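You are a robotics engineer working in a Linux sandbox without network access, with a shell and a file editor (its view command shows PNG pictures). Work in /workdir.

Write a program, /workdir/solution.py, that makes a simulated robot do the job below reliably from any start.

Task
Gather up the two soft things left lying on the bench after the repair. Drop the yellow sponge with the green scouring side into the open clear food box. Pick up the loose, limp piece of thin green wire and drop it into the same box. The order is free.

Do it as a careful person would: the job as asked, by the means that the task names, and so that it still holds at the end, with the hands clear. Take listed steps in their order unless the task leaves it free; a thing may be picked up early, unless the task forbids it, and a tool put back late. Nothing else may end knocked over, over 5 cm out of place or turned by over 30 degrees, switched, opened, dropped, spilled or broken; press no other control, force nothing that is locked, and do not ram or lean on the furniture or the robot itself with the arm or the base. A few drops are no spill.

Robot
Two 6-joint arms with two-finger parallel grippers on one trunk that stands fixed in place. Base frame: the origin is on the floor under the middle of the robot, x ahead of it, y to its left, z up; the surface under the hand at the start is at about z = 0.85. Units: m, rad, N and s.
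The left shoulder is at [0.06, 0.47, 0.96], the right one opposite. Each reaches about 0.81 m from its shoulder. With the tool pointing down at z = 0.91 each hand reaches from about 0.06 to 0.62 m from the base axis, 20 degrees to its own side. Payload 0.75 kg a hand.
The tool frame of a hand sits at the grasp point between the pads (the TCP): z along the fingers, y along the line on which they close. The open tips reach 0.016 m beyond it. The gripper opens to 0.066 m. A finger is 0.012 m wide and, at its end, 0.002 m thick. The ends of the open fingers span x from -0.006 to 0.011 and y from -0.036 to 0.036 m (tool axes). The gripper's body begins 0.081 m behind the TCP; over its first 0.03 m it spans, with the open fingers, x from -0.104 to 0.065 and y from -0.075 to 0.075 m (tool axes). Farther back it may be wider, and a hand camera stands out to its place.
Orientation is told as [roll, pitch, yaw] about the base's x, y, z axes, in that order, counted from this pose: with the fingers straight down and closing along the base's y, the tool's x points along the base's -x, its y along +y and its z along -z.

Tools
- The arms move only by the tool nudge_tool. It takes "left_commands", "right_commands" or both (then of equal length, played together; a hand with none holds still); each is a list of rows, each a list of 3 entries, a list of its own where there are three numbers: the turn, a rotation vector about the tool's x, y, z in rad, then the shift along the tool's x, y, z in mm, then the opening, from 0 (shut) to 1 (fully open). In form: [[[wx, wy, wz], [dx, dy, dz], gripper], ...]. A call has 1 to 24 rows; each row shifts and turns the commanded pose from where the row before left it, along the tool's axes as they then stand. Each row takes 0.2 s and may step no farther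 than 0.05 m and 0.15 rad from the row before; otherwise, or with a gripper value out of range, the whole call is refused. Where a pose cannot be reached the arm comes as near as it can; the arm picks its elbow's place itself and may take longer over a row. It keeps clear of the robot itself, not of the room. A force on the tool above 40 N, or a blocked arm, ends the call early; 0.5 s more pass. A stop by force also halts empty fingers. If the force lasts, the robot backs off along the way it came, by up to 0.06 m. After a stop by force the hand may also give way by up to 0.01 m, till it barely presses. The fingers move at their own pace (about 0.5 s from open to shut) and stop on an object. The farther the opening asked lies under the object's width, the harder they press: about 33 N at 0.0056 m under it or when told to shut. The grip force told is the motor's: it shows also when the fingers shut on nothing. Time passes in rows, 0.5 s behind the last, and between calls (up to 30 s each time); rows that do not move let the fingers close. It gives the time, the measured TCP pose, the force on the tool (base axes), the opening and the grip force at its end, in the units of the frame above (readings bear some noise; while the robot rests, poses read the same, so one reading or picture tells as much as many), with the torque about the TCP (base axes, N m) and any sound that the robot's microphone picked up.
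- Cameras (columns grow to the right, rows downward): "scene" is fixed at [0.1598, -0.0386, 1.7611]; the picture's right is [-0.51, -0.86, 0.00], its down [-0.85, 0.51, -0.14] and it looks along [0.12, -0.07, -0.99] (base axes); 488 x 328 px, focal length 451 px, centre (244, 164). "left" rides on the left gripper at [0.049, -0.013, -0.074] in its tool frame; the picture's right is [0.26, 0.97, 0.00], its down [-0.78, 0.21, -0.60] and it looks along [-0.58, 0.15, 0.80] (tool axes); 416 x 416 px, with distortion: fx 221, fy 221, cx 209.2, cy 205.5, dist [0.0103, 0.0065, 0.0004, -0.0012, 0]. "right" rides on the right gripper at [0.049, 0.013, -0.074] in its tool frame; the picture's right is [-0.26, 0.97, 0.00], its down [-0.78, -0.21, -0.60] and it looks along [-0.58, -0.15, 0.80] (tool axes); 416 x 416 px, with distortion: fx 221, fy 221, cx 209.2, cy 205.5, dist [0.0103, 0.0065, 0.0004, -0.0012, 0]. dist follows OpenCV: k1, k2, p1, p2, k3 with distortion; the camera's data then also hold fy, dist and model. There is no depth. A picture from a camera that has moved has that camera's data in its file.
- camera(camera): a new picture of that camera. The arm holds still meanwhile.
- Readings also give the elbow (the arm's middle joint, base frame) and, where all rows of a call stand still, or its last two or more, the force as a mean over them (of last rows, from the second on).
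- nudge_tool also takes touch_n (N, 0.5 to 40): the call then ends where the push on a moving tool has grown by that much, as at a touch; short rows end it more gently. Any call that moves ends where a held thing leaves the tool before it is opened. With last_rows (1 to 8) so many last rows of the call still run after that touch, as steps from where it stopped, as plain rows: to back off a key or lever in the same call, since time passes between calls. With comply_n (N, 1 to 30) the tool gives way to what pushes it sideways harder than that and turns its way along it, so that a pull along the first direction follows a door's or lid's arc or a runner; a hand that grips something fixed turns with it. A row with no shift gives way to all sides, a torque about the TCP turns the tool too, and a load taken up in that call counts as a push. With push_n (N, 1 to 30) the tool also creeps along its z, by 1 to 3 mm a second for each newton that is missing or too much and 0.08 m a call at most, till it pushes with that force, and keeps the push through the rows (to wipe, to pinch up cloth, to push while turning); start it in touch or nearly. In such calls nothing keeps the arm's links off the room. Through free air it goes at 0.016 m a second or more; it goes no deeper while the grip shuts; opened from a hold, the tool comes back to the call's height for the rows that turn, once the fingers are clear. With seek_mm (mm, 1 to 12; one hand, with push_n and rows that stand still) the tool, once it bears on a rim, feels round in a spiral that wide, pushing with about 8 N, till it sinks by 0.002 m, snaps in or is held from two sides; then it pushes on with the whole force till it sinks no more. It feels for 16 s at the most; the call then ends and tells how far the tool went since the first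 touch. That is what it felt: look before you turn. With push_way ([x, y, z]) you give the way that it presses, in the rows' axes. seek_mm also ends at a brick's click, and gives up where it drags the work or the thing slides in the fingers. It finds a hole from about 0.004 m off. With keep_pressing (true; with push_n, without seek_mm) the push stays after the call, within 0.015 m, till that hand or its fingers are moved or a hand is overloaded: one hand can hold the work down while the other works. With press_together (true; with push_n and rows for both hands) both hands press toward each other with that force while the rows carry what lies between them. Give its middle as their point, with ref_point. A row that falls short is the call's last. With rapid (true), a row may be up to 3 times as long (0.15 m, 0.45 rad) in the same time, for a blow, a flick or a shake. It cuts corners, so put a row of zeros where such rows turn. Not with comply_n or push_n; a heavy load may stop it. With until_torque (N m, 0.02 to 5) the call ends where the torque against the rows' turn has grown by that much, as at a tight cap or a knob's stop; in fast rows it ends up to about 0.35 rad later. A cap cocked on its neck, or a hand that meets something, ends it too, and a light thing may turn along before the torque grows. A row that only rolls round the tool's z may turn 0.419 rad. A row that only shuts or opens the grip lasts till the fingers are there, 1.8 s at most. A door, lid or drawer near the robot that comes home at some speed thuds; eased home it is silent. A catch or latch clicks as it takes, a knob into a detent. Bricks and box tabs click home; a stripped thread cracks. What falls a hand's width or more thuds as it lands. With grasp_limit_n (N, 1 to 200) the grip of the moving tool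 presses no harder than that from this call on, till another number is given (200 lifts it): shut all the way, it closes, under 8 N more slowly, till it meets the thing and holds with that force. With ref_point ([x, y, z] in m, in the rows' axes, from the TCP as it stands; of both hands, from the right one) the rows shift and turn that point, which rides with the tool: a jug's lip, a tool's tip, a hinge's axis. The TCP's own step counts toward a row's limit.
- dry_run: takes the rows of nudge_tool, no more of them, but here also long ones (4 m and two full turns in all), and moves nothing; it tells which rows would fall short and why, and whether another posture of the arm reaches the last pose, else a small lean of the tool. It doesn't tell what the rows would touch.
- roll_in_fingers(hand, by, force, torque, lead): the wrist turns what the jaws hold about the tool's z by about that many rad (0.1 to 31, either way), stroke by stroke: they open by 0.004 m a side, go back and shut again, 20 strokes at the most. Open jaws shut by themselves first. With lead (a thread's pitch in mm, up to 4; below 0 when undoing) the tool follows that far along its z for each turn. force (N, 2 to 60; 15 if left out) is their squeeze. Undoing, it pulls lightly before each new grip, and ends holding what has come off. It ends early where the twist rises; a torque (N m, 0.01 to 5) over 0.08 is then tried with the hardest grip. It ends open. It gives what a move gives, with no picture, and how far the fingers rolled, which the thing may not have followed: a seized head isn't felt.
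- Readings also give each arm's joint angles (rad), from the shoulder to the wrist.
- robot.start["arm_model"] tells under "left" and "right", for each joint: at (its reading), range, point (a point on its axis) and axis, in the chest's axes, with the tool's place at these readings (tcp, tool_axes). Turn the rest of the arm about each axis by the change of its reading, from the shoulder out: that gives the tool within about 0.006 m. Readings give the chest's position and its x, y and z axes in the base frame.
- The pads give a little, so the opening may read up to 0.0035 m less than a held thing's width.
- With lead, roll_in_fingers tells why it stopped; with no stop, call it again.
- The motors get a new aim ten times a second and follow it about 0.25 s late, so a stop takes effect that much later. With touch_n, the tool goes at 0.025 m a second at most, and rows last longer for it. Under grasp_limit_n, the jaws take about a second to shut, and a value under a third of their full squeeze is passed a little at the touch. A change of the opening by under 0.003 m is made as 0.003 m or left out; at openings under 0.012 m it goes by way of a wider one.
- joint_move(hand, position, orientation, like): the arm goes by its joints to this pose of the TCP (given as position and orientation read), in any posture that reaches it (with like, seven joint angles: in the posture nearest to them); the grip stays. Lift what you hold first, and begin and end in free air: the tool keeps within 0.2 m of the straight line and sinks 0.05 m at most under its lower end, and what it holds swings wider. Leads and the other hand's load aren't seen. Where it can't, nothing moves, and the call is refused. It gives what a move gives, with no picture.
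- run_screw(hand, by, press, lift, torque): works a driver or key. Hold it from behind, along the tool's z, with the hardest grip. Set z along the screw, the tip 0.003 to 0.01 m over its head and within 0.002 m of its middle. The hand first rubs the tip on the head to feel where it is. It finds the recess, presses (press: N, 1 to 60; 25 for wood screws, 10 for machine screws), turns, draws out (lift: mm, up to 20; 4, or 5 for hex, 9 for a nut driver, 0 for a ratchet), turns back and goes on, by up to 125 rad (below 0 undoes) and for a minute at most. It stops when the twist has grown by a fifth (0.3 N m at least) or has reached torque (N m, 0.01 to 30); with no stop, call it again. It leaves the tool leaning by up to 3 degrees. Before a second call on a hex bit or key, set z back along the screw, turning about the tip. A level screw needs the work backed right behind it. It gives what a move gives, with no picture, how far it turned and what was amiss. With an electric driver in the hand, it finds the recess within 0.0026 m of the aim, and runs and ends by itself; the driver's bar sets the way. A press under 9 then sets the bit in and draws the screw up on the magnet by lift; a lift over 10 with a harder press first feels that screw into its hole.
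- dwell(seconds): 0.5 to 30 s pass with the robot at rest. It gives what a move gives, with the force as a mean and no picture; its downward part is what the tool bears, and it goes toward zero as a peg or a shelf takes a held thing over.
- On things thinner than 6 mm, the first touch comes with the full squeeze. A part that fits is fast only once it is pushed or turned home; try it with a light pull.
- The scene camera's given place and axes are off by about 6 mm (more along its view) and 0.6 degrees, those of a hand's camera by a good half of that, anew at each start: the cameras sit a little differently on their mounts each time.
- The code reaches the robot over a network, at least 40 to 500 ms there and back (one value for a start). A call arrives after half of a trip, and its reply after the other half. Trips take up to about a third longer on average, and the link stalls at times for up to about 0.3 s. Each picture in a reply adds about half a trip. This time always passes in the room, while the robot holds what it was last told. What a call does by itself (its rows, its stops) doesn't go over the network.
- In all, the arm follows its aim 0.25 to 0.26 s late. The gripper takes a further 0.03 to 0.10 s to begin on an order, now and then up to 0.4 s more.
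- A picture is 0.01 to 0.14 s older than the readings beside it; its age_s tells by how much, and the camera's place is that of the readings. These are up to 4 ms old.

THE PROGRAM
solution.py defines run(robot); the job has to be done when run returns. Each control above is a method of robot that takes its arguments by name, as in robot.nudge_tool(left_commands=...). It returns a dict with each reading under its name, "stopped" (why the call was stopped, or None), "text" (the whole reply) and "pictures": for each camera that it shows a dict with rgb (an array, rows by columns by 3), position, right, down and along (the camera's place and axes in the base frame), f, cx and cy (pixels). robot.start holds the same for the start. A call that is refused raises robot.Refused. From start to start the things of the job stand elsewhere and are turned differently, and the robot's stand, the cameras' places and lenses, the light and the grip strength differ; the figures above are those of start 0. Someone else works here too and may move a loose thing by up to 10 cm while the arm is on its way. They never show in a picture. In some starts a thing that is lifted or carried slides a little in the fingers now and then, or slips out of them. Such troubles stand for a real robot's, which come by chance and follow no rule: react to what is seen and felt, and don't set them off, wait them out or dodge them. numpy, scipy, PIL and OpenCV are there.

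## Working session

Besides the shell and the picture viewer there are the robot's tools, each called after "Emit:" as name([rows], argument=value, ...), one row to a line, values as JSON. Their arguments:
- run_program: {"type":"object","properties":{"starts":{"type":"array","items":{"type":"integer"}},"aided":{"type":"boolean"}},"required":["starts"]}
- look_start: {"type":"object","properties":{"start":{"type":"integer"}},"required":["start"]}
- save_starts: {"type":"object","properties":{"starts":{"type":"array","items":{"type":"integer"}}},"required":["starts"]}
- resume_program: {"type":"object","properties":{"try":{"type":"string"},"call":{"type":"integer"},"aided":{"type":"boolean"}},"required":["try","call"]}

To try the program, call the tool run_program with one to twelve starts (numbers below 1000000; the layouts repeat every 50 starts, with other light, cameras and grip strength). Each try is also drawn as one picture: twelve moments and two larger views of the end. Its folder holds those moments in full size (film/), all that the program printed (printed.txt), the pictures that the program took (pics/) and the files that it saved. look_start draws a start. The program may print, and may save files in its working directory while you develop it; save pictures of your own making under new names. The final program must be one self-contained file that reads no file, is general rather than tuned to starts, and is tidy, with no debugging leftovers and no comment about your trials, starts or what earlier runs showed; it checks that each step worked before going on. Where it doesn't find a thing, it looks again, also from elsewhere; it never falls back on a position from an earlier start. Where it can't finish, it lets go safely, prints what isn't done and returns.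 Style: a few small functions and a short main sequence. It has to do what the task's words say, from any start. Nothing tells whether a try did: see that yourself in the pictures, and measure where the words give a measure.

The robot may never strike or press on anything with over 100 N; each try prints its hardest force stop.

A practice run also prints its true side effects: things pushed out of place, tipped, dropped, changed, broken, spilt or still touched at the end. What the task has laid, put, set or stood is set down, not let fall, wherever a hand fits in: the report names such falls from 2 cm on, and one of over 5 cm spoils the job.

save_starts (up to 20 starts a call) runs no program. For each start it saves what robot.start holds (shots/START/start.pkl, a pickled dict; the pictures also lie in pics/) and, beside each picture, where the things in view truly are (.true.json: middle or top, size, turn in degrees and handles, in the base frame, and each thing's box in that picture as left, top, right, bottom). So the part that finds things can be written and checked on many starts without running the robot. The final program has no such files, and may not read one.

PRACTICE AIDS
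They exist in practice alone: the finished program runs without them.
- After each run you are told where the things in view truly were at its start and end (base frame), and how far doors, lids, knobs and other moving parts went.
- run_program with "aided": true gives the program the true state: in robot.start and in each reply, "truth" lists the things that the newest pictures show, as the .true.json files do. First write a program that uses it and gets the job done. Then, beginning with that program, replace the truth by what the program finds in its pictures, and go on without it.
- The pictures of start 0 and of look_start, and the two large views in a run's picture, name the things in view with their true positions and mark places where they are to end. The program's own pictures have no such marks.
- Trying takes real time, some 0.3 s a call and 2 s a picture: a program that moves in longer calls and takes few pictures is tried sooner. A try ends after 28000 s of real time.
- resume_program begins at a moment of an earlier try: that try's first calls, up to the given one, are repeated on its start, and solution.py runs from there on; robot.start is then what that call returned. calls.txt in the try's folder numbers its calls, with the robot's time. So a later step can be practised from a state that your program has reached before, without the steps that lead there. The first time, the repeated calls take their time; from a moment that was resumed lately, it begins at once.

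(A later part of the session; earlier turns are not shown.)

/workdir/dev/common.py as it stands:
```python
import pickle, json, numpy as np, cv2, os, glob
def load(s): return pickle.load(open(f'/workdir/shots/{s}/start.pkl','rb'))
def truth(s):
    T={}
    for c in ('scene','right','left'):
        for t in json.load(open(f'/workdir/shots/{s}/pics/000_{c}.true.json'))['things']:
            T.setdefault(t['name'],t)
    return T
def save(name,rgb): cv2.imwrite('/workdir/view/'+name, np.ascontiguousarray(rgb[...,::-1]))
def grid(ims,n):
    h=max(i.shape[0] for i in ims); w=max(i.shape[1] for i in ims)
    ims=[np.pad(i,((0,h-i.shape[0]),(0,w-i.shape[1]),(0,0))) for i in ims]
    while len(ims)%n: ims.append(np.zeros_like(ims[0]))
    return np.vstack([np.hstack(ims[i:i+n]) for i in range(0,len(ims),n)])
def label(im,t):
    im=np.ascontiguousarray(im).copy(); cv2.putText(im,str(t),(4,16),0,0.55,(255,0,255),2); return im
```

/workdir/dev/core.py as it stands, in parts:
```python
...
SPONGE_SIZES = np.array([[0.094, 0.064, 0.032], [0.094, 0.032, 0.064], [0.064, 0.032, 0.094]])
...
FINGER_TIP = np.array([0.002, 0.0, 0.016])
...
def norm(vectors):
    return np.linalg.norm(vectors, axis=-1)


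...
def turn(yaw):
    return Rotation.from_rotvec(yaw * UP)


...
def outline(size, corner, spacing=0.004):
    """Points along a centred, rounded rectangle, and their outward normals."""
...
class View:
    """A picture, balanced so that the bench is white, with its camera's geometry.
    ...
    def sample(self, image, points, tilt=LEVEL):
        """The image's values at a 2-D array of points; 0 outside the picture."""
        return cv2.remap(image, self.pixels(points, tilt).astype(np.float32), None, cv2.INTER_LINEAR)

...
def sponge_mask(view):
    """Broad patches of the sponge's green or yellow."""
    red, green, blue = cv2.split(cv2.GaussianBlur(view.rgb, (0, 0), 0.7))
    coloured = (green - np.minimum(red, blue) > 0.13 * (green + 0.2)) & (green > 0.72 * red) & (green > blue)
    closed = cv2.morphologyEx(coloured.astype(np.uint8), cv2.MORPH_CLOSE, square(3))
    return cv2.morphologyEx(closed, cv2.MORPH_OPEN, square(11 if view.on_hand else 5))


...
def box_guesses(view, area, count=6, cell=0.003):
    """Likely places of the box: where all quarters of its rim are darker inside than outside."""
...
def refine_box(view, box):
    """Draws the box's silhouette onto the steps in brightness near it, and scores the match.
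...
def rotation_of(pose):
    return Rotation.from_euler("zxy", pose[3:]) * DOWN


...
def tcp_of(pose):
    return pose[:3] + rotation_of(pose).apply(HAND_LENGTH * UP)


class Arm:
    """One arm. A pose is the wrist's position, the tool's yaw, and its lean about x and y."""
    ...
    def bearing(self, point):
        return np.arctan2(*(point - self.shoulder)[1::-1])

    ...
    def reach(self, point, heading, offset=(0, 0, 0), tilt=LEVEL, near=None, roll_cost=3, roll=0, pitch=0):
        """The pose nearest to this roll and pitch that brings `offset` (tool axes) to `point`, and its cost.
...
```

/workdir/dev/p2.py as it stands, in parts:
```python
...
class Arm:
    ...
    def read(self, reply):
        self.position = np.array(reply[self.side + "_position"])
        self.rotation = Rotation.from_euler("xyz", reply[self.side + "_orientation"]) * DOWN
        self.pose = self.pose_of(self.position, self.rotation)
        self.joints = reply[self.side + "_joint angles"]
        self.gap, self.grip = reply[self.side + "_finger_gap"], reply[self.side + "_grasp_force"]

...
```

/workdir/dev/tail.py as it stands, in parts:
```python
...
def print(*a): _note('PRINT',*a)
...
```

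View /workdir/view/b.png

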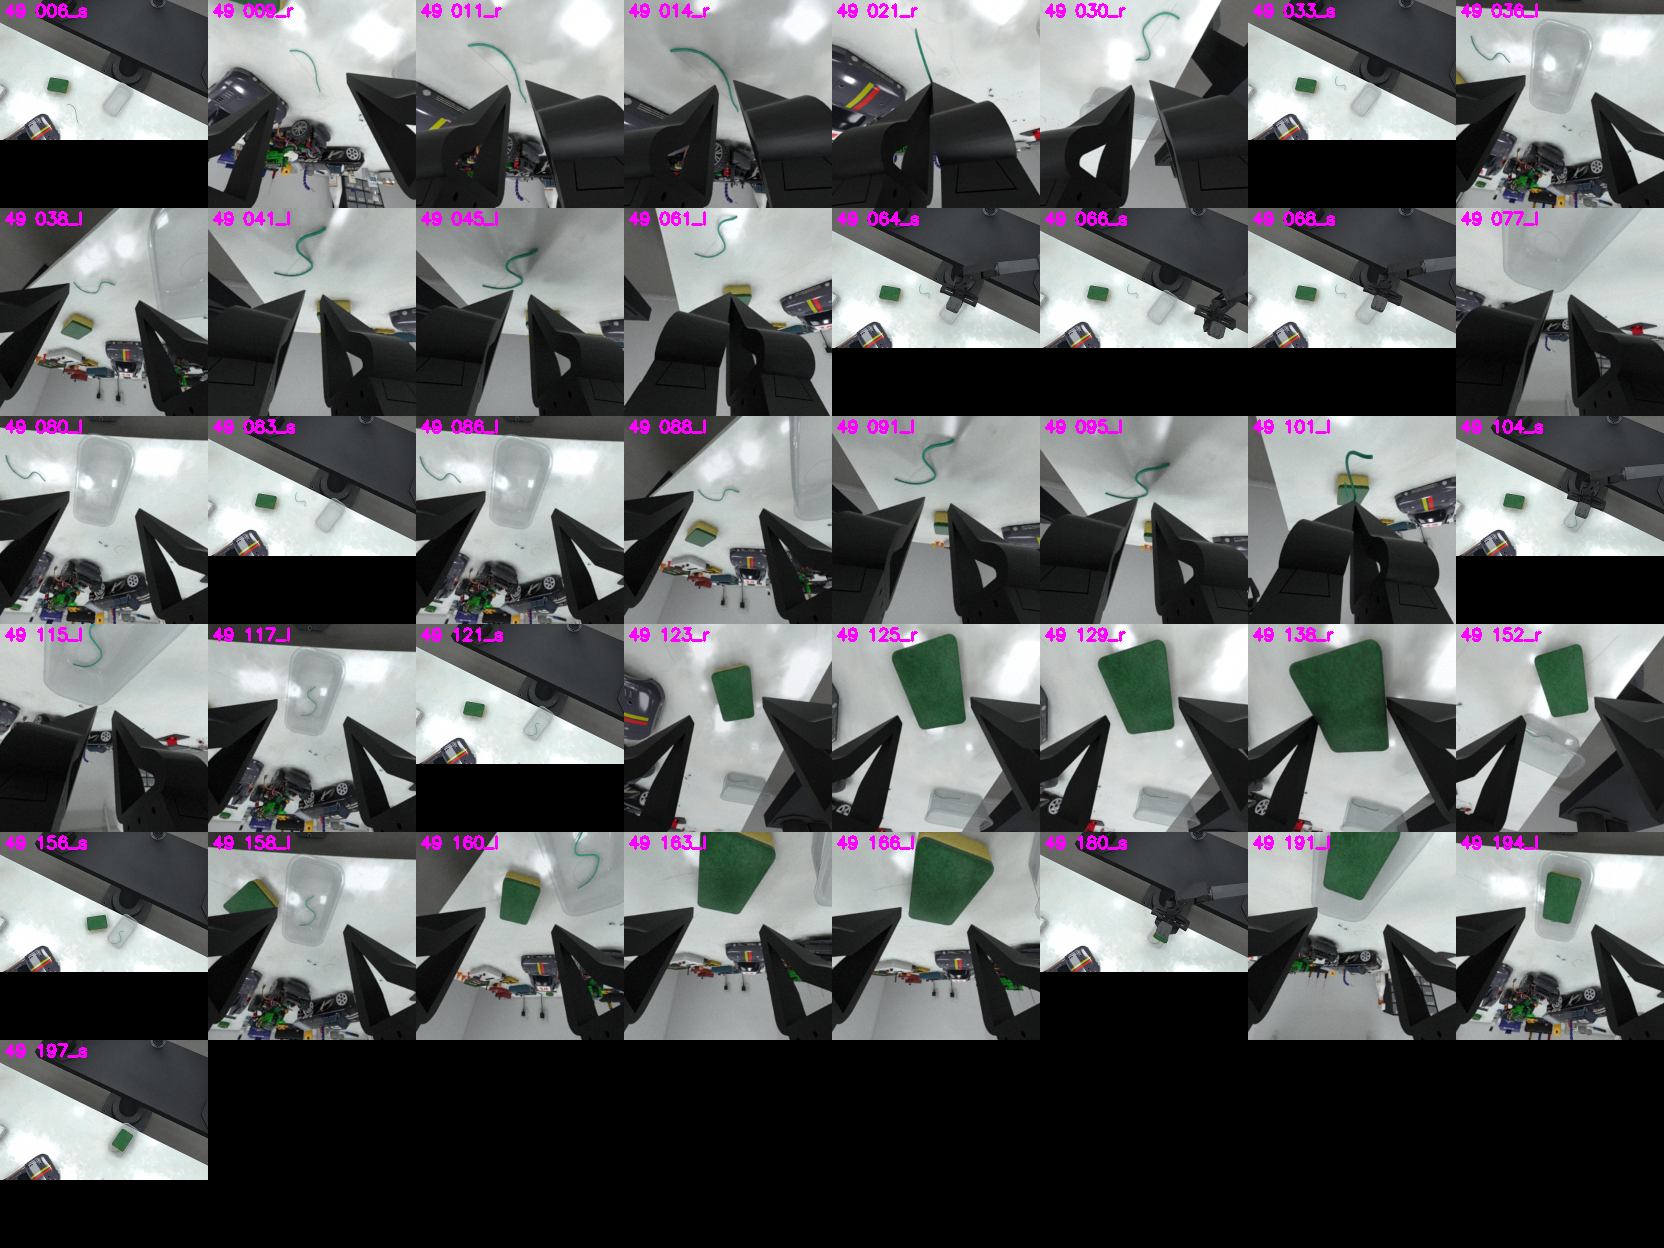

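View /workdir/view/a.png

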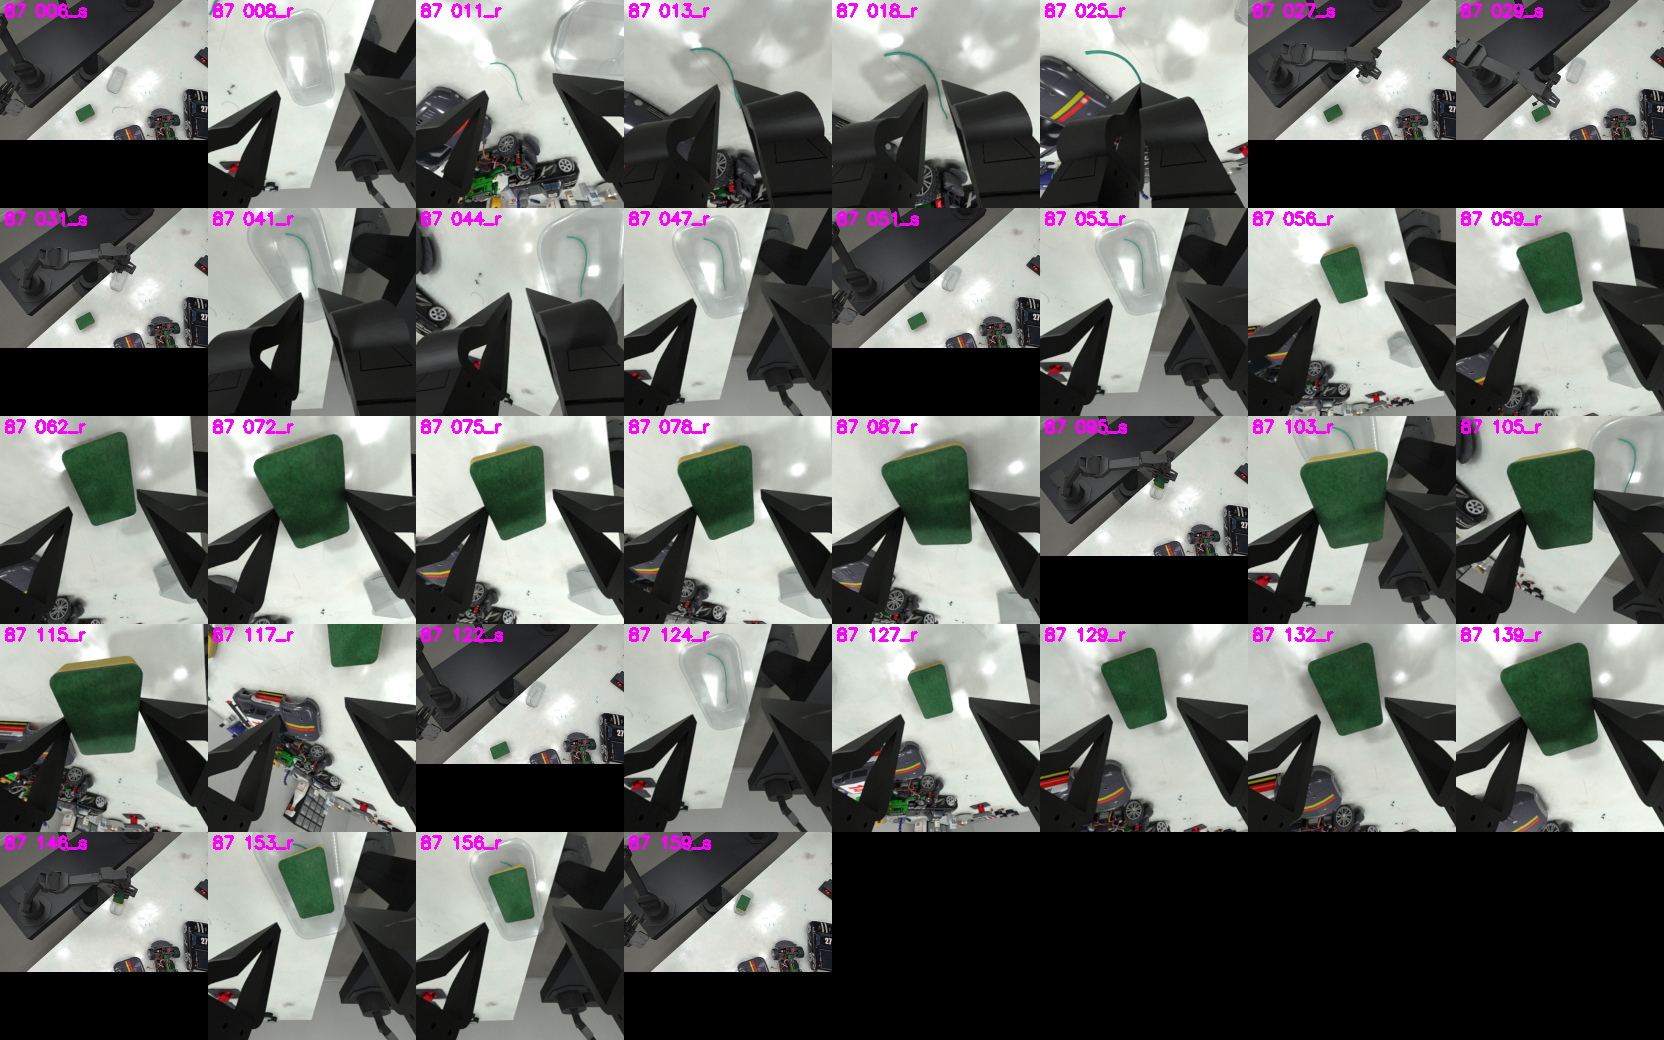

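```bash
cd /workdir/dev; cat > rng.py <<'E'
from common import *
from collections import defaultdict
R=defaultdict(list)
S=sorted(int(os.path.basename(p)) for p in glob.glob('/workdir/shots/*') if os.path.basename(p).isdigit())
print(len(S),S)
for s in S:
    for n,t in truth(s).items():
        R[n].append(t.get('middle') or t.get('top') or [np.nan]*3)
for n,v in R.items():
    v=np.array(v,float); print(n,len(v),np.round(np.nanmin(v,0),3),np.round(np.nanmax(v,0),3))
E
python3 rng.py; cat tail.py
```

```text
35 [0, 1, 2, 3, 4, 5, 6, 7, 8, 9, 10, 11, 12, 13, 14, 15, 16, 17, 18, 19, 20, 21, 22, 23, 24, 25, 26, 27, 28, 29, 30, 31, 32, 33, 34]
sponge 35 [nan nan nan] [nan nan nan]
food box 35 [nan nan nan] [nan nan nan]
green wire 32 [nan nan nan] [nan nan nan]
front left wheel 5 [nan nan nan] [nan nan nan]
throttle slider 4 [nan nan nan] [nan nan nan]
transmitter power switch 3 [nan nan nan] [nan nan nan]
used cable tie 2 [nan nan nan] [nan nan nan]
spare shock absorber 1 [nan nan nan] [nan nan nan]
car stand 2 [nan nan nan] [nan nan nan]
spare wheel 1 [nan nan nan] [nan nan nan]
marker cone 1 [nan nan nan] [nan nan nan]
steering wheel 2 [nan nan nan] [nan nan nan]
radio transmitter 2 [nan nan nan] [nan nan nan]
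battery pack 1 [nan nan nan] [nan nan nan]
steel battery tray 1 [nan nan nan] [nan nan nan]
pickup wheel 2 [nan nan nan] [nan nan nan]
suspension arm 3 [nan nan nan] [nan nan nan]
servo lead 1 [nan nan nan] [nan nan nan]


# ======================= development harness =======================
import pickle as _pk, sys as _sys, traceback as _tb
_LOG=[]; _TXT=[]; _TR={}
def _note(*a): _TXT.append(' '.join(str(x) for x in a))
def _fmt(o):
    if o is None: return 'None'
    if isinstance(o,Solid): return f"top{np.round(o.top*1000).astype(int)} yaw{np.degrees(o.yaw):.1f} tilt{np.round(np.degrees(o.tilt.as_rotvec()[:2]),1)} h{o.size[2]*1000:.0f} s{o.score:.2f}"
    if isinstance(o,np.ndarray) and o.ndim==2: return f"n{len(o)} mid{np.round(o.mean(0)*1000).astype(int)} span{norm(np.ptp(o,axis=0))*1000:.0f}"
    if isinstance(o,np.ndarray) and o.dtype!=bool: return str(np.round(o*1000,1))
    return str(o)
def _caller():
    f=_sys._getframe(2); n=[]
    while f and f.f_code.co_name!='run' and f.f_code.co_name!='_run':
        if not f.f_code.co_name.startswith(('_','<')) and f.f_code.co_name not in('go','play','look','nudge_tool','joint_move'): n.append(f.f_code.co_name)
        f=f.f_back
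    return '<'.join(n[:2])
def _truth(r):
    for t in r.get('truth') or []:
        if t['name'] in('sponge','food box','green wire'):
            k=(tuple(t['centre']),t.get('yaw'),t.get('top_z'),t.get('tilt'))
            if _TR.get(t['name'])!=k: _TR[t['name']]=k; _note('      TRUE',t['name'],*[x for x in k if x is not None])
class _Proxy:
    def __init__(s,r): s.r=r; s.start=r.start; s.Refused=r.Refused; s.n=0; s.last=r.start; _truth(r.start)
    def camera(s,camera):
        r=s.r.camera(camera=camera); s.n+=1
        _LOG.append(dict(n=s.n,who=_caller(),cam=camera,pic=r['pictures'][camera],read={k:v for k,v in s.last.items() if k not in('pictures','text')},truth=r.get('truth')))
        _note(s.n,'PIC',len(_LOG)-1,camera,_caller()); _truth(r); return r
    def joint_move(s,**kw): return s._log(s.r.joint_move(**kw),kw['hand'])
    def nudge_tool(s,**kw): return s._log(s.r.nudge_tool(**kw),'left' if 'left_commands' in kw else 'right')
    def _log(s,r,d):
        s.n+=1; s.last=r
        _note(s.n,f"t{r['time_s']}",d[0],_caller(),np.round(np.array(r[d+'_position'])*1000,1),np.round(np.degrees(r[d+'_orientation'])).astype(int),'Fz',r[d+'_ft_force'][2],'gap',r[d+'_finger_gap'],r[d+'_grasp_force'],r['stopped'] or '',[l for l in r['text'].split('\n') if not l.startswith(('left_','right_','chest','time_s','right joints','left joints','truth'))] or ''); _truth(r); return r
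_DEPTH=[0]
def _wrap(name):
    f=globals()[name]
    def _g(*a,**k):
        _DEPTH[0]+=1
        try: o=f(*a,**k)
        finally: _DEPTH[0]-=1
        if not _DEPTH[0]:
            _note('    ',name,_fmt(o))
            if _LOG: _LOG[-1].setdefault('out',[]).append((name,tuple(o) if isinstance(o,Solid) else o))
        return o
    globals()[name]=_g
for _n in ('find_box','find_sponge','find_wire','refine_box','colour_at_tips','follow_wire','free_spot','wire_is_in','sponge_is_in'):
    if _n in globals(): _wrap(_n)
_print=print
def print(*a): _note('PRINT',*a)
_run=run
def run(robot):
    try: _run(_Proxy(robot))
    except Exception: _note(_tb.format_exc()); _print(_tb.format_exc()[-200:])
    _pk.dump(_LOG,open('log.pkl','wb')); open('notes.txt','w').write('\n'.join(_TXT)+'\n')/workdir/dev/rng.py:10: RuntimeWarning: All-NaN slice encountered
  v=np.array(v,float); print(n,len(v),np.round(np.nanmin(v,0),3),np.round(np.nanmax(v,0),3))
```

```bash
cd /workdir/dev; sed -i "s/t.get('middle') or t.get('top')/t.get('centre')/" rng.py; python3 rng.py | head -4
cat > cover.py <<'E'
# which bench places do the search views show?
from common import *
import core as S
def pic(run,name):
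    d=f'/workdir/runs/{run}/pics/{name}'
    j=json.load(open(d+'.json')); j['rgb']=cv2.imread(d+'.png')[...,::-1]
    return j
run='047_start3138'
g=np.mgrid[0.15:0.8:0.0025,-0.7:0.7:0.0025,0.85:1:1][...,0].transpose(1,2,0)
ims=[]
for n in ['158_right','160_right','163_right','167_left','170_left','172_left']:
    p=pic(run,n); v=S.View(p)
    ims.append(label((v.sample(np.ascontiguousarray(p['rgb']),g))[::-1,::-1],n))
save('a.png',grid(ims,2))
E
python3 cover.py
```

```text
35 [0, 1, 2, 3, 4, 5, 6, 7, 8, 9, 10, 11, 12, 13, 14, 15, 16, 17, 18, 19, 20, 21, 22, 23, 24, 25, 26, 27, 28, 29, 30, 31, 32, 33, 34]
sponge 35 [ 0.318 -0.463  0.866] [ 0.562 -0.137  0.866]
food box 35 [ 0.303 -0.216  0.88 ] [0.518 0.138 0.88 ]
green wire 32 [ 0.463 -0.268  0.851] [ 0.563 -0.068  0.851]
```

View /workdir/view/a.png

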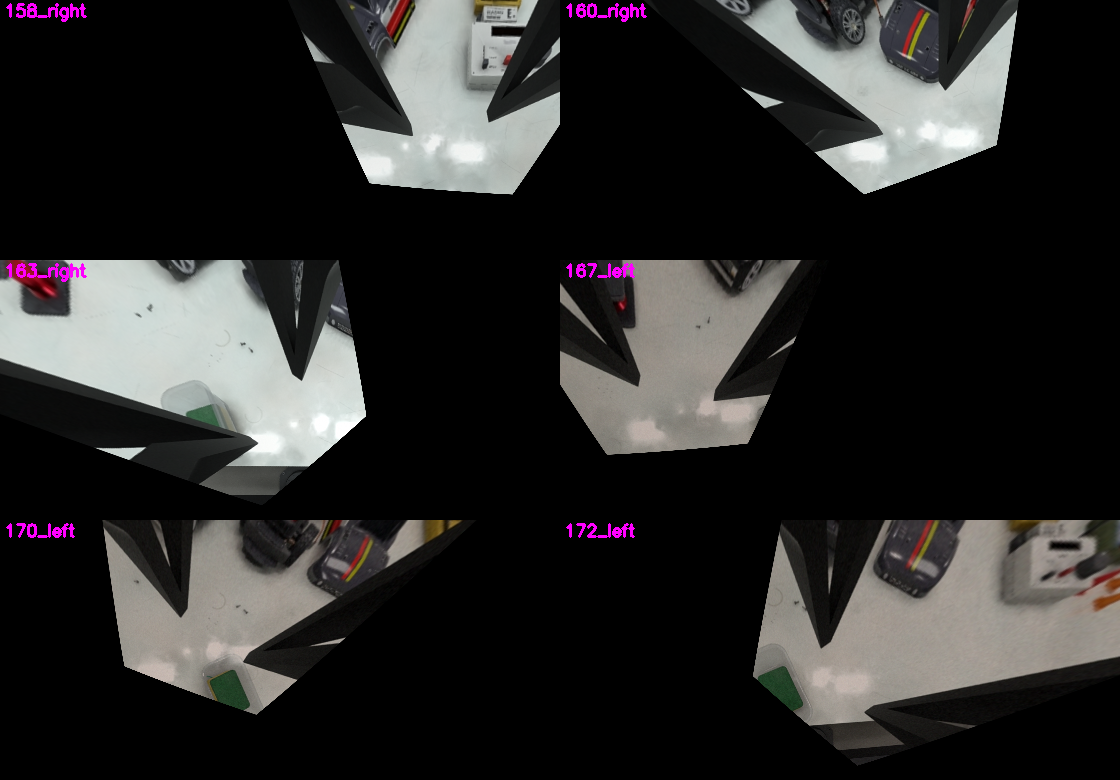

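```bash
cd /workdir/dev; cat > cover2.py <<'E'
from common import *
import core as S, itertools
class R: start=load(0)
arms={s:S.Arm(R,s) for s in('right','left')}
masks={}
for s in arms:
    im=cv2.imread(f'/workdir/runs/047_start3138/pics/{"163_right" if s=="right" else "167_left"}.png')
    ims=[cv2.imread(p).mean(-1) for p in sorted(glob.glob(f'/workdir/shots/*/pics/000_{s}.png'))]
    masks[s]=(np.percentile([i/np.percentile(i,90) for i in ims],85,axis=0)>0.55)
    masks[s]=cv2.erode(masks[s].astype(np.uint8),np.ones((9,9),np.uint8),borderValue=0).astype(np.float32)
save('b.png',np.hstack([np.dstack([m*255]*3).astype(np.uint8) for m in masks.values()]))
xs,ys=np.arange(0.28,0.601,0.02),np.arange(-0.54,0.261,0.02)
C=np.array([(x,y) for x in xs for y in ys])
def ring(size,corner,z):
    p=S.outline(size,corner,0.02)[0]
    return np.array([[S.turn(a).apply(p)+[x,y,z] for a in np.arange(4)*np.pi/4] for x,y in C]).reshape(-1,len(p),3)
things={'box':ring(S.BOX_SIZE,S.BOX_CORNER,0.91),'sponge':ring(S.SPONGE_SIZES[0],0.008,0.882)}
def cover(side,x,y,d):
    a=arms[side]; spot=np.array([x,y*a.outward,0.85])
    pose=a.reach(spot,a.bearing(spot),(-0.22*d,0,d),roll_cost=1)[0]
    rot=S.rotation_of(pose); pos=S.tcp_of(pose)
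    p=dict(R.start['pictures'][side]); ax=(rot*a.camera_rotation).as_matrix().T
    p.update(position=pos+rot.apply(a.camera_offset),right=ax[0],down=ax[1],along=ax[2])
    v=S.View(p,pos); out=[]
    for n,P in things.items():
        vis=v.sample(masks[side],P).mean(1)>0.85
        near=S.norm(P.mean(1)-v.origin)<0.42
        out.append(vis&near)
    return np.concatenate(out),np.degrees(pose[3:]).round(),pos.round(2)
if __name__=='__main__':
  for d in (0.19,0.23):
    old=np.any([cover(s,x,y,d)[0] for s in arms for x,y in S.SEARCH_SPOTS],0); n=len(old)//2
    print(d,'old',old[:n].mean(),old[n:].mean())
    cand={(round(x,2),round(y,2)):cover('right',x,y,d)[0]|cover('left',x,y,d)[0] for x in np.arange(0.25,0.56,0.05) for y in np.arange(-0.1,0.56,0.05)}
    for k in (3,4,5,6):
        sel=[]
        for it in range(k*4):
            if len(sel)==k: sel.pop(0)
            cur=np.any([cand[c] for c in sel]+[0*old],0)
            sel.append(max(cand,key=lambda c:(cur|cand[c]).sum()))
        cur=np.any([cand[c] for c in sel],0)
        print(d,k,[tuple(map(float,c)) for c in sel],cur[:n].mean().round(3),cur[n:].mean().round(3))
E
python3 cover2.py
```

```text
0.19 old 0.3368005738880918 0.5136298421807748
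0.19 3 [(0.35, 0.2), (0.35, 0.3), (0.25, 0.15)] 0.54 0.703
0.19 4 [(0.35, 0.2), (0.35, 0.3), (0.25, 0.15), (0.35, 0.45)] 0.629 0.861
0.19 5 [(0.3, 0.25), (0.4, 0.3), (0.25, 0.15), (0.35, 0.45), (0.4, 0.15)] 0.711 0.922
0.19 6 [(0.25, 0.25), (0.35, 0.3), (0.25, 0.1), (0.4, 0.45), (0.45, 0.0), (0.3, 0.4)] 0.774 0.949
0.23 old 0.4164275466284075 0.5936154949784792
0.23 3 [(0.4, 0.2), (0.25, 0.2), (0.35, 0.4)] 0.619 0.736
0.23 4 [(0.4, 0.15), (0.25, -0.05), (0.35, 0.45), (0.4, 0.3)] 0.746 0.878
0.23 5 [(0.4, 0.2), (0.25, -0.05), (0.35, 0.45), (0.4, 0.3), (0.4, 0.1)] 0.824 0.915
0.23 6 [(0.4, 0.2), (0.25, -0.05), (0.4, 0.45), (0.4, 0.3), (0.4, 0.1), (0.3, 0.45)] 0.878 0.963
```

View /workdir/view/b.png

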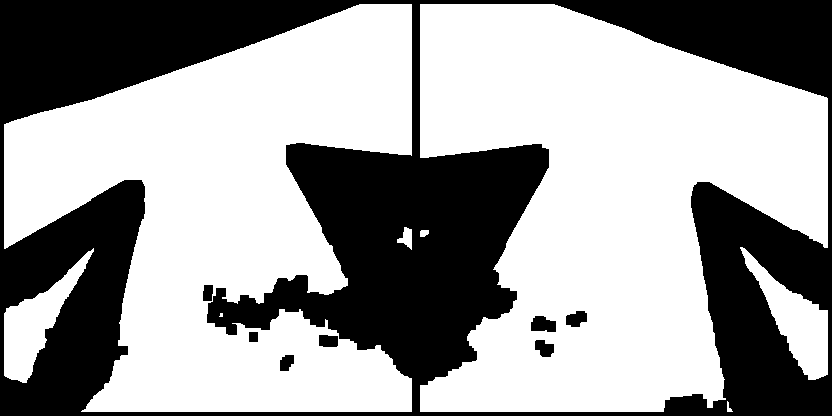

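```bash
cd /workdir/dev; python3 - <<'E'
s=open('cover2.py').read()
s=s.replace("    masks[s]=(np.percentile([i/np.percentile(i,90) for i in ims],85,axis=0)>0.55)\n",
"""    ims+=[cv2.imread(p).mean(-1) for p in sorted(glob.glob(f'/workdir/runs/047_start3138/pics/[2-4]*_{s}.png'))]
    masks[s]=(np.percentile([i/np.percentile(i,90) for i in ims],90,axis=0)>0.5); masks[s][:135]=1
    masks[s]=cv2.morphologyEx(masks[s].astype(np.uint8),cv2.MORPH_CLOSE,np.ones((7,7),np.uint8))
""")
s=s.replace("for d in (0.19,0.23)","for d in (0.19,0.22)")
open('cover2.py','w').write(s)
E
python3 cover2.py
```

```text
0.19 old 0.4103299856527977 0.5979196556671449
0.19 3 [(0.4, 0.2), (0.35, 0.35), (0.25, 0.2)] 0.698 0.829
0.19 4 [(0.4, 0.2), (0.35, 0.35), (0.25, 0.2), (0.35, 0.45)] 0.825 0.946
0.19 5 [(0.35, 0.2), (0.35, 0.35), (0.25, 0.2), (0.35, 0.45), (0.45, 0.2)] 0.885 0.969
0.19 6 [(0.4, 0.05), (0.35, 0.35), (0.25, 0.25), (0.35, 0.45), (0.4, 0.25), (0.25, -0.05)] 0.935 0.991
0.22 old 0.4813486370157819 0.6642754662840746
0.22 3 [(0.5, -0.1), (0.35, 0.35), (0.3, -0.1)] 0.684 0.852
0.22 4 [(0.5, -0.1), (0.35, 0.35), (0.3, -0.1), (0.4, 0.45)] 0.796 0.952
0.22 5 [(0.25, -0.1), (0.35, 0.35), (0.4, -0.1), (0.4, 0.45), (0.55, -0.1)] 0.886 0.956
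0.22 6 [(0.45, -0.1), (0.35, 0.35), (0.35, -0.1), (0.4, 0.45), (0.55, -0.1), (0.25, -0.1)] 0.928 0.967
```

View /workdir/view/b.png

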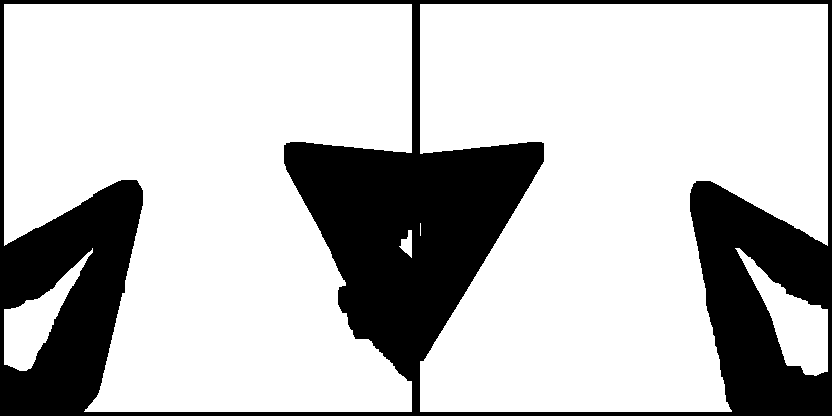

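```bash
cd /workdir/dev; nproc; cat > faint.py <<'E'
from common import *
import core as S
from multiprocessing import Pool
def job(path):
    j=json.load(open(path[:-4]+'.json')); j['rgb']=cv2.imread(path)[...,::-1]
    v=S.View(j)
    R=sorted((S.refine_box(v,g) for g in S.box_guesses(v,S.WORK_AREA,count=10)),key=lambda r:-r.score)
    b=R[0]
    far=[r.score for r in R if S.norm((r.top-b.top)[:2])>0.06]
    near=[r.score for r in R if 0.008<S.norm((r.top-b.top)[:2])<=0.06]
    return path.split('runs/')[1],float(b.score),float(max(far,default=0)),float(max(near,default=0))
if __name__=='__main__':
    P=[]
    for d in sorted(glob.glob('/workdir/runs/04[67]_*')):
        p=sorted(glob.glob(d+'/pics/*scene.png')); P+=[p[1],p[-1]]
    with Pool(4) as pool: R=pool.map(job,P)
    for a,b in zip(R[::2],R[1::2]): print(a[0][:14],np.round(a[1:],2),np.round(b[1:],2))
E
OMP_NUM_THREADS=1 python3 faint.py
```

```text
2
046_start35/pi [0.94 0.14 0.5 ] [0.62 0.16 0.15]
046_start36/pi [0.85 0.12 0.  ] [0.85 0.13 0.47]
046_start37/pi [0.94 0.17 0.37] [0.75 0.17 0.28]
046_start38/pi [0.97 0.   0.34] [0.8  0.   0.22]
046_start39/pi [0.94 0.   0.49] [0.77 0.   0.21]
046_start40/pi [0.88 0.   0.35] [0.63 0.03 0.21]
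046_start41/pi [ 0.91  0.03 -0.03] [0.82 0.03 0.  ]
046_start42/pi [0.9  0.23 0.  ] [0.87 0.22 0.  ]
046_start43/pi [0.99 0.09 0.37] [0.84 0.09 0.31]
046_start44/pi [1.   0.02 0.36] [0.95 0.02 0.39]
047_start1087/ [1.   0.   0.44] [0.81 0.   0.36]
047_start2092/ [0.8  0.41 0.38] [0.63 0.31 0.33]
047_start3138/ [0.81 0.11 0.29] [0.42 0.   0.2 ]
047_start4166/ [1.   0.34 0.48] [0.72 0.34 0.  ]
047_start45/pi [0.82 0.16 0.4 ] [0.8  0.03 0.43]
047_start46/pi [0.94 0.17 0.3 ] [0.63 0.02 0.22]
047_start47/pi [1.   0.08 0.51] [0.66 0.   0.25]
047_start48/pi [0.99 0.24 0.3 ] [0.97 0.14 0.48]
047_start49/pi [0.84 0.09 0.48] [0.81 0.02 0.45]
047_start5219/ [0.99 0.   0.47] [0.96 0.12 0.45]
```

```bash
cd /workdir/dev; cat pinch.py; head -40 ../runs/047_start49/calls.txt | cut -c1-220; ls -d ../runs/*/log.pkl | wc -l
```

```text
import sys; from common import *
from core import *
rows=[]
def stats(pic,side):
    view=View(pic,np.zeros(3))
    red, green, blue = cv2.split(view.rgb)
    wire = (green - red > 0.03 + 0.2 * green) & (blue - red > 0.015 + 0.1 * green)
    m=(sponge_mask(view)|wire)>0
    R=rotation_of_camera(pic)
    s=1 if side=='left' else -1
    right=np.array([0.26*s,0.97,0]); down=np.array([-0.78,0.21*s,-0.60]); along=np.array([-0.58,0.15*s,0.8])
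    d=np.array([FINGER_TIP+[x,0,0] for x in(-.006,0,.006)])-[0.049,-0.013*s,-0.074]
    px=np.c_[d@right,d@down]/(d@along)[:,None]*pic['f']+[pic['cx'],pic['cy']]
    P=np.argwhere(m)[:,None,::-1]
    dist=norm(P-px).min(1) if len(P) else np.zeros(0)
    return [int((dist<r).sum()) for r in (14,20,30,60,120)]
for d in sorted(glob.glob('/workdir/runs/0[34]*')):
    try: log=pickle.load(open(d+'/log.pkl','rb'))
    except Exception: continue
    L=open(d+'/notes.txt').read().split('\n')
    for i,e in enumerate(log):
        if e['who'].startswith('colour_at_tips<pick_wire'):
            tr=[t for t in e.get('truth') or [] if t['name']=='green wire']
            z=tr[0]['centre'][2] if tr else None
            rows.append((d.split('/')[-1],i,z,stats(e['pic'],e['cam'])))
H=[r for r in rows if r[2] and r[2]>.88]; M=[r for r in rows if not(r[2] and r[2]>.88)]
print(len(H),len(M))
print(np.percentile([r[3] for r in H],[0,1,2,5,10,50],axis=0))
for r in sorted(H,key=lambda r:r[3][2])[:8]: print('held',r)
for r in M: print('miss',r)
p=json.load(open('/workdir/runs/046_start42/pics/026_right.json')); p['rgb']=cv2.imread('/workdir/runs/046_start42/pics/026_right.png')[...,::-1]; print(list(p)); 
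print('42',stats(p,'right'))
1 3.3 s nudge_tool
2 4.2 s joint_move
3 7.0 s nudge_tool
4 8.0 s joint_move
5 8.2 s camera
6 13.6 s nudge_tool
7 13.8 s camera
8 15.5 s nudge_tool
9 15.7 s camera
10 17.0 s nudge_tool
11 18.1 s nudge_tool
12 18.4 s camera
13 21.0 s nudge_tool
14 23.1 s nudge_tool
15 24.1 s nudge_tool
16 26.7 s nudge_tool
17 26.9 s camera
18 30.5 s nudge_tool
19 32.7 s nudge_tool
20 34.0 s nudge_tool
21 35.1 s nudge_tool
22 36.7 s nudge_tool
23 38.6 s nudge_tool
24 38.9 s camera
25 42.5 s nudge_tool
26 43.5 s joint_move
27 43.7 s camera
28 49.0 s nudge_tool
29 49.2 s camera
30 51.9 s nudge_tool
31 52.1 s camera
32 54.9 s nudge_tool
33 55.1 s camera
34 56.4 s nudge_tool
35 57.5 s nudge_tool
36 58.5 s nudge_tool
37 58.7 s camera
38 59.8 s nudge_tool
39 60.7 s nudge_tool
40 61.6 s nudge_tool
193
```

```bash
cd /workdir/dev; cat > pinch2.py <<'E'
import sys; from common import *
from core import *
rows=[]; ims=[]
def stats(pic,side):
    view=View(pic,np.zeros(3))
    red, green, blue = cv2.split(view.rgb)
    wire = (green - red > 0.03 + 0.2 * green) & (blue - red > 0.015 + 0.1 * green)
    s=1 if side=='left' else -1
    right=np.array([0.26*s,0.97,0]); down=np.array([-0.78,0.21*s,-0.60]); along=np.array([-0.58,0.15*s,0.8])
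    d=np.array([FINGER_TIP+[x,0,0] for x in(-.006,0,.006)])-[0.049,-0.013*s,-0.074]
    px=np.c_[d@right,d@down]/(d@along)[:,None]*pic['f']+[pic['cx'],pic['cy']]
    out=[]
    for m in (wire,sponge_mask(view)>0):
        P=np.argwhere(m)[:,None,::-1]
        dist=norm(P-px).min(1) if len(P) else np.zeros(0)
        out+=[int((dist<r).sum()) for r in (14,20,30)]
    return out
for d in sorted(glob.glob('/workdir/runs/0[34]*')):
    try: log=pickle.load(open(d+'/log.pkl','rb'))
    except Exception: continue
    for i,e in enumerate(log):
        if e['who'].startswith('colour_at_tips<pick_wire'):
            tr=[t for t in e.get('truth') or [] if t['name']=='green wire']
            z=tr[0]['centre'][2] if tr else None
            rows.append((d.split('/')[-1],i,z,stats(e['pic'],e['cam']),e['pic']['rgb']))
for run,n,z in (('046_start42','026_right',.85),('047_start49','061_left',.85),('047_start49','101_left',.95),('047_start49','021_right',.95)):
    f=f'/workdir/runs/{run}/pics/{n}'
    p=json.load(open(f+'.json')); p['rgb']=cv2.imread(f+'.png')[...,::-1]
    rows.append((run,n,z,stats(p,n[4:]),p['rgb']))
H=[r for r in rows if r[2] and r[2]>.88]; M=[r for r in rows if not(r[2] and r[2]>.88)]
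print(len(H),len(M))
print(np.percentile([r[3] for r in H],[0,1,2,5,10,50],axis=0))
sel=sorted(H,key=lambda r:r[3][2])[:8]
for r in sel: print('held',r[:4])
for r in M: print('miss',r[:4])
save('a.png',grid([label(cv2.resize(np.ascontiguousarray(r[4][60:260,110:310]),None,fx=1.3,fy=1.3),f'{r[0][:3]}_{r[0][9:]} {r[3][2]} {r[3][5]}') for r in sel+M],6))
E
python3 pinch2.py
```

```text
278 8
[[  0.     5.    35.     0.     0.     0.  ]
 [  0.    13.85  48.47   0.     0.     0.  ]
 [  0.    17.    53.     0.     0.     0.  ]
 [ 14.    38.    80.85   0.     0.     0.  ]
 [ 22.    49.7   93.     0.     0.     0.  ]
 [ 43.    76.   127.5    0.     0.     0.  ]]
held ('035_start73', 12, 0.949, [0, 5, 35, 0, 0, 0])
held ('035_start73', 8, 0.942, [0, 10, 39, 0, 0, 0])
held ('035_start73', 16, 0.938, [0, 10, 40, 0, 0, 0])
held ('040_start119', 11, 0.942, [6, 23, 51, 0, 0, 0])
held ('040_start109', 25, 0.952, [17, 29, 52, 0, 0, 0])
held ('034_start73', 15, 0.943, [0, 16, 53, 0, 0, 0])
held ('045_start210', 5, 0.947, [0, 15, 53, 0, 0, 0])
held ('035_start73', 4, 0.946, [0, 17, 55, 0, 0, 0])
miss ('035_start50', 16, 0.851, [0, 0, 0, 0, 0, 0])
miss ('035_start50', 20, 0.852, [0, 0, 0, 0, 0, 0])
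miss ('035_start50', 24, 0.854, [0, 0, 0, 0, 0, 0])
miss ('035_start50', 28, 0.855, [0, 0, 0, 0, 0, 0])
miss ('041_start154', 11, 0.851, [0, 0, 0, 0, 0, 0])
miss ('041_start180', 5, 0.851, [0, 0, 0, 0, 0, 0])
miss ('046_start42', '026_right', 0.85, [0, 0, 40, 0, 0, 0])
miss ('047_start49', '061_left', 0.85, [0, 3, 11, 426, 577, 869])
```

View /workdir/view/a.png

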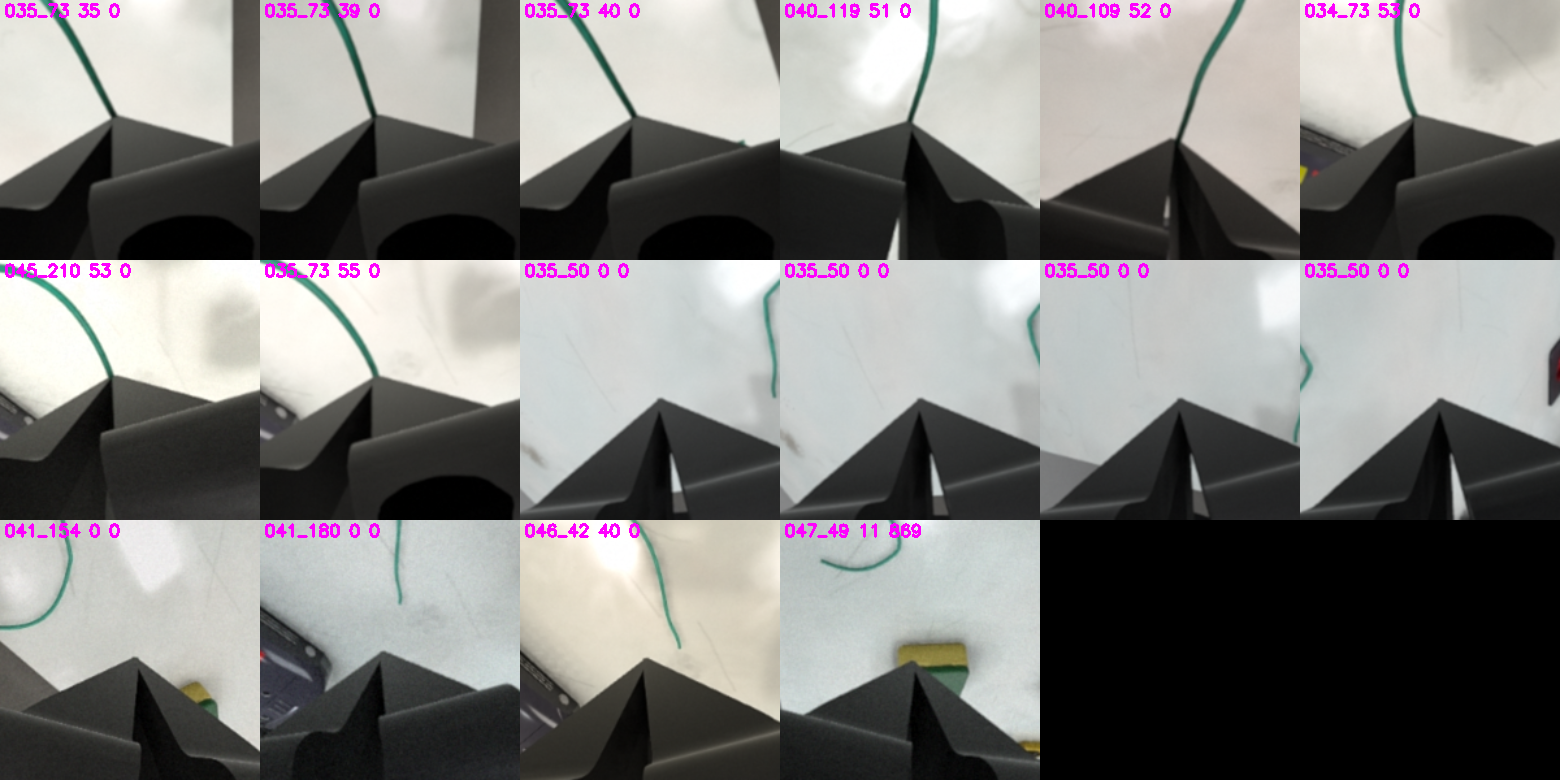

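```bash
cd /workdir/dev; sed -e 's/for m in (wire,sponge_mask(view)>0):/for m in (cv2.morphologyEx(wire.astype(np.uint8),cv2.MORPH_OPEN,square(3)),cv2.erode(wire.astype(np.uint8),square(3))):/' -e 's/for r in (14,20,30)\]/for r in (30,40,50)]/' pinch2.py > pinch3.py; python3 pinch3.py
```

```text
278 8
[[ 10.    47.    86.     1.    10.    20.  ]
 [ 20.77  55.77  96.77   3.77  13.31  24.77]
 [ 38.56  77.16 114.64   8.    19.86  37.1 ]
 [ 68.55 109.85 157.85  18.85  33.    51.85]
 [ 87.   132.7  180.    26.    44.7   62.7 ]
 [124.5  173.5  228.5   50.5   74.    99.  ]]
held ('040_start109', 25, 0.952, [10, 47, 86, 1, 11, 25])
held ('040_start119', 11, 0.942, [15, 47, 88, 3, 10, 24])
held ('035_start73', 8, 0.942, [20, 55, 96, 4, 14, 29])
held ('035_start73', 16, 0.938, [21, 56, 97, 3, 10, 23])
held ('035_start73', 12, 0.949, [25, 62, 103, 5, 15, 29])
held ('043_start170', 11, 0.955, [46, 79, 106, 8, 15, 20])
held ('034_start66', 68, 0.942, [31, 75, 122, 8, 24, 45])
held ('045_start210', 5, 0.947, [45, 85, 130, 13, 26, 44])
miss ('035_start50', 16, 0.851, [0, 0, 0, 0, 0, 0])
miss ('035_start50', 20, 0.852, [0, 0, 0, 0, 0, 0])
miss ('035_start50', 24, 0.854, [0, 0, 0, 0, 0, 0])
miss ('035_start50', 28, 0.855, [0, 0, 0, 0, 0, 0])
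miss ('041_start154', 11, 0.851, [0, 0, 0, 0, 0, 0])
miss ('041_start180', 5, 0.851, [0, 0, 0, 0, 0, 0])
miss ('046_start42', '026_right', 0.85, [0, 9, 30, 0, 1, 4])
miss ('047_start49', '061_left', 0.85, [0, 0, 0, 0, 0, 0])
```

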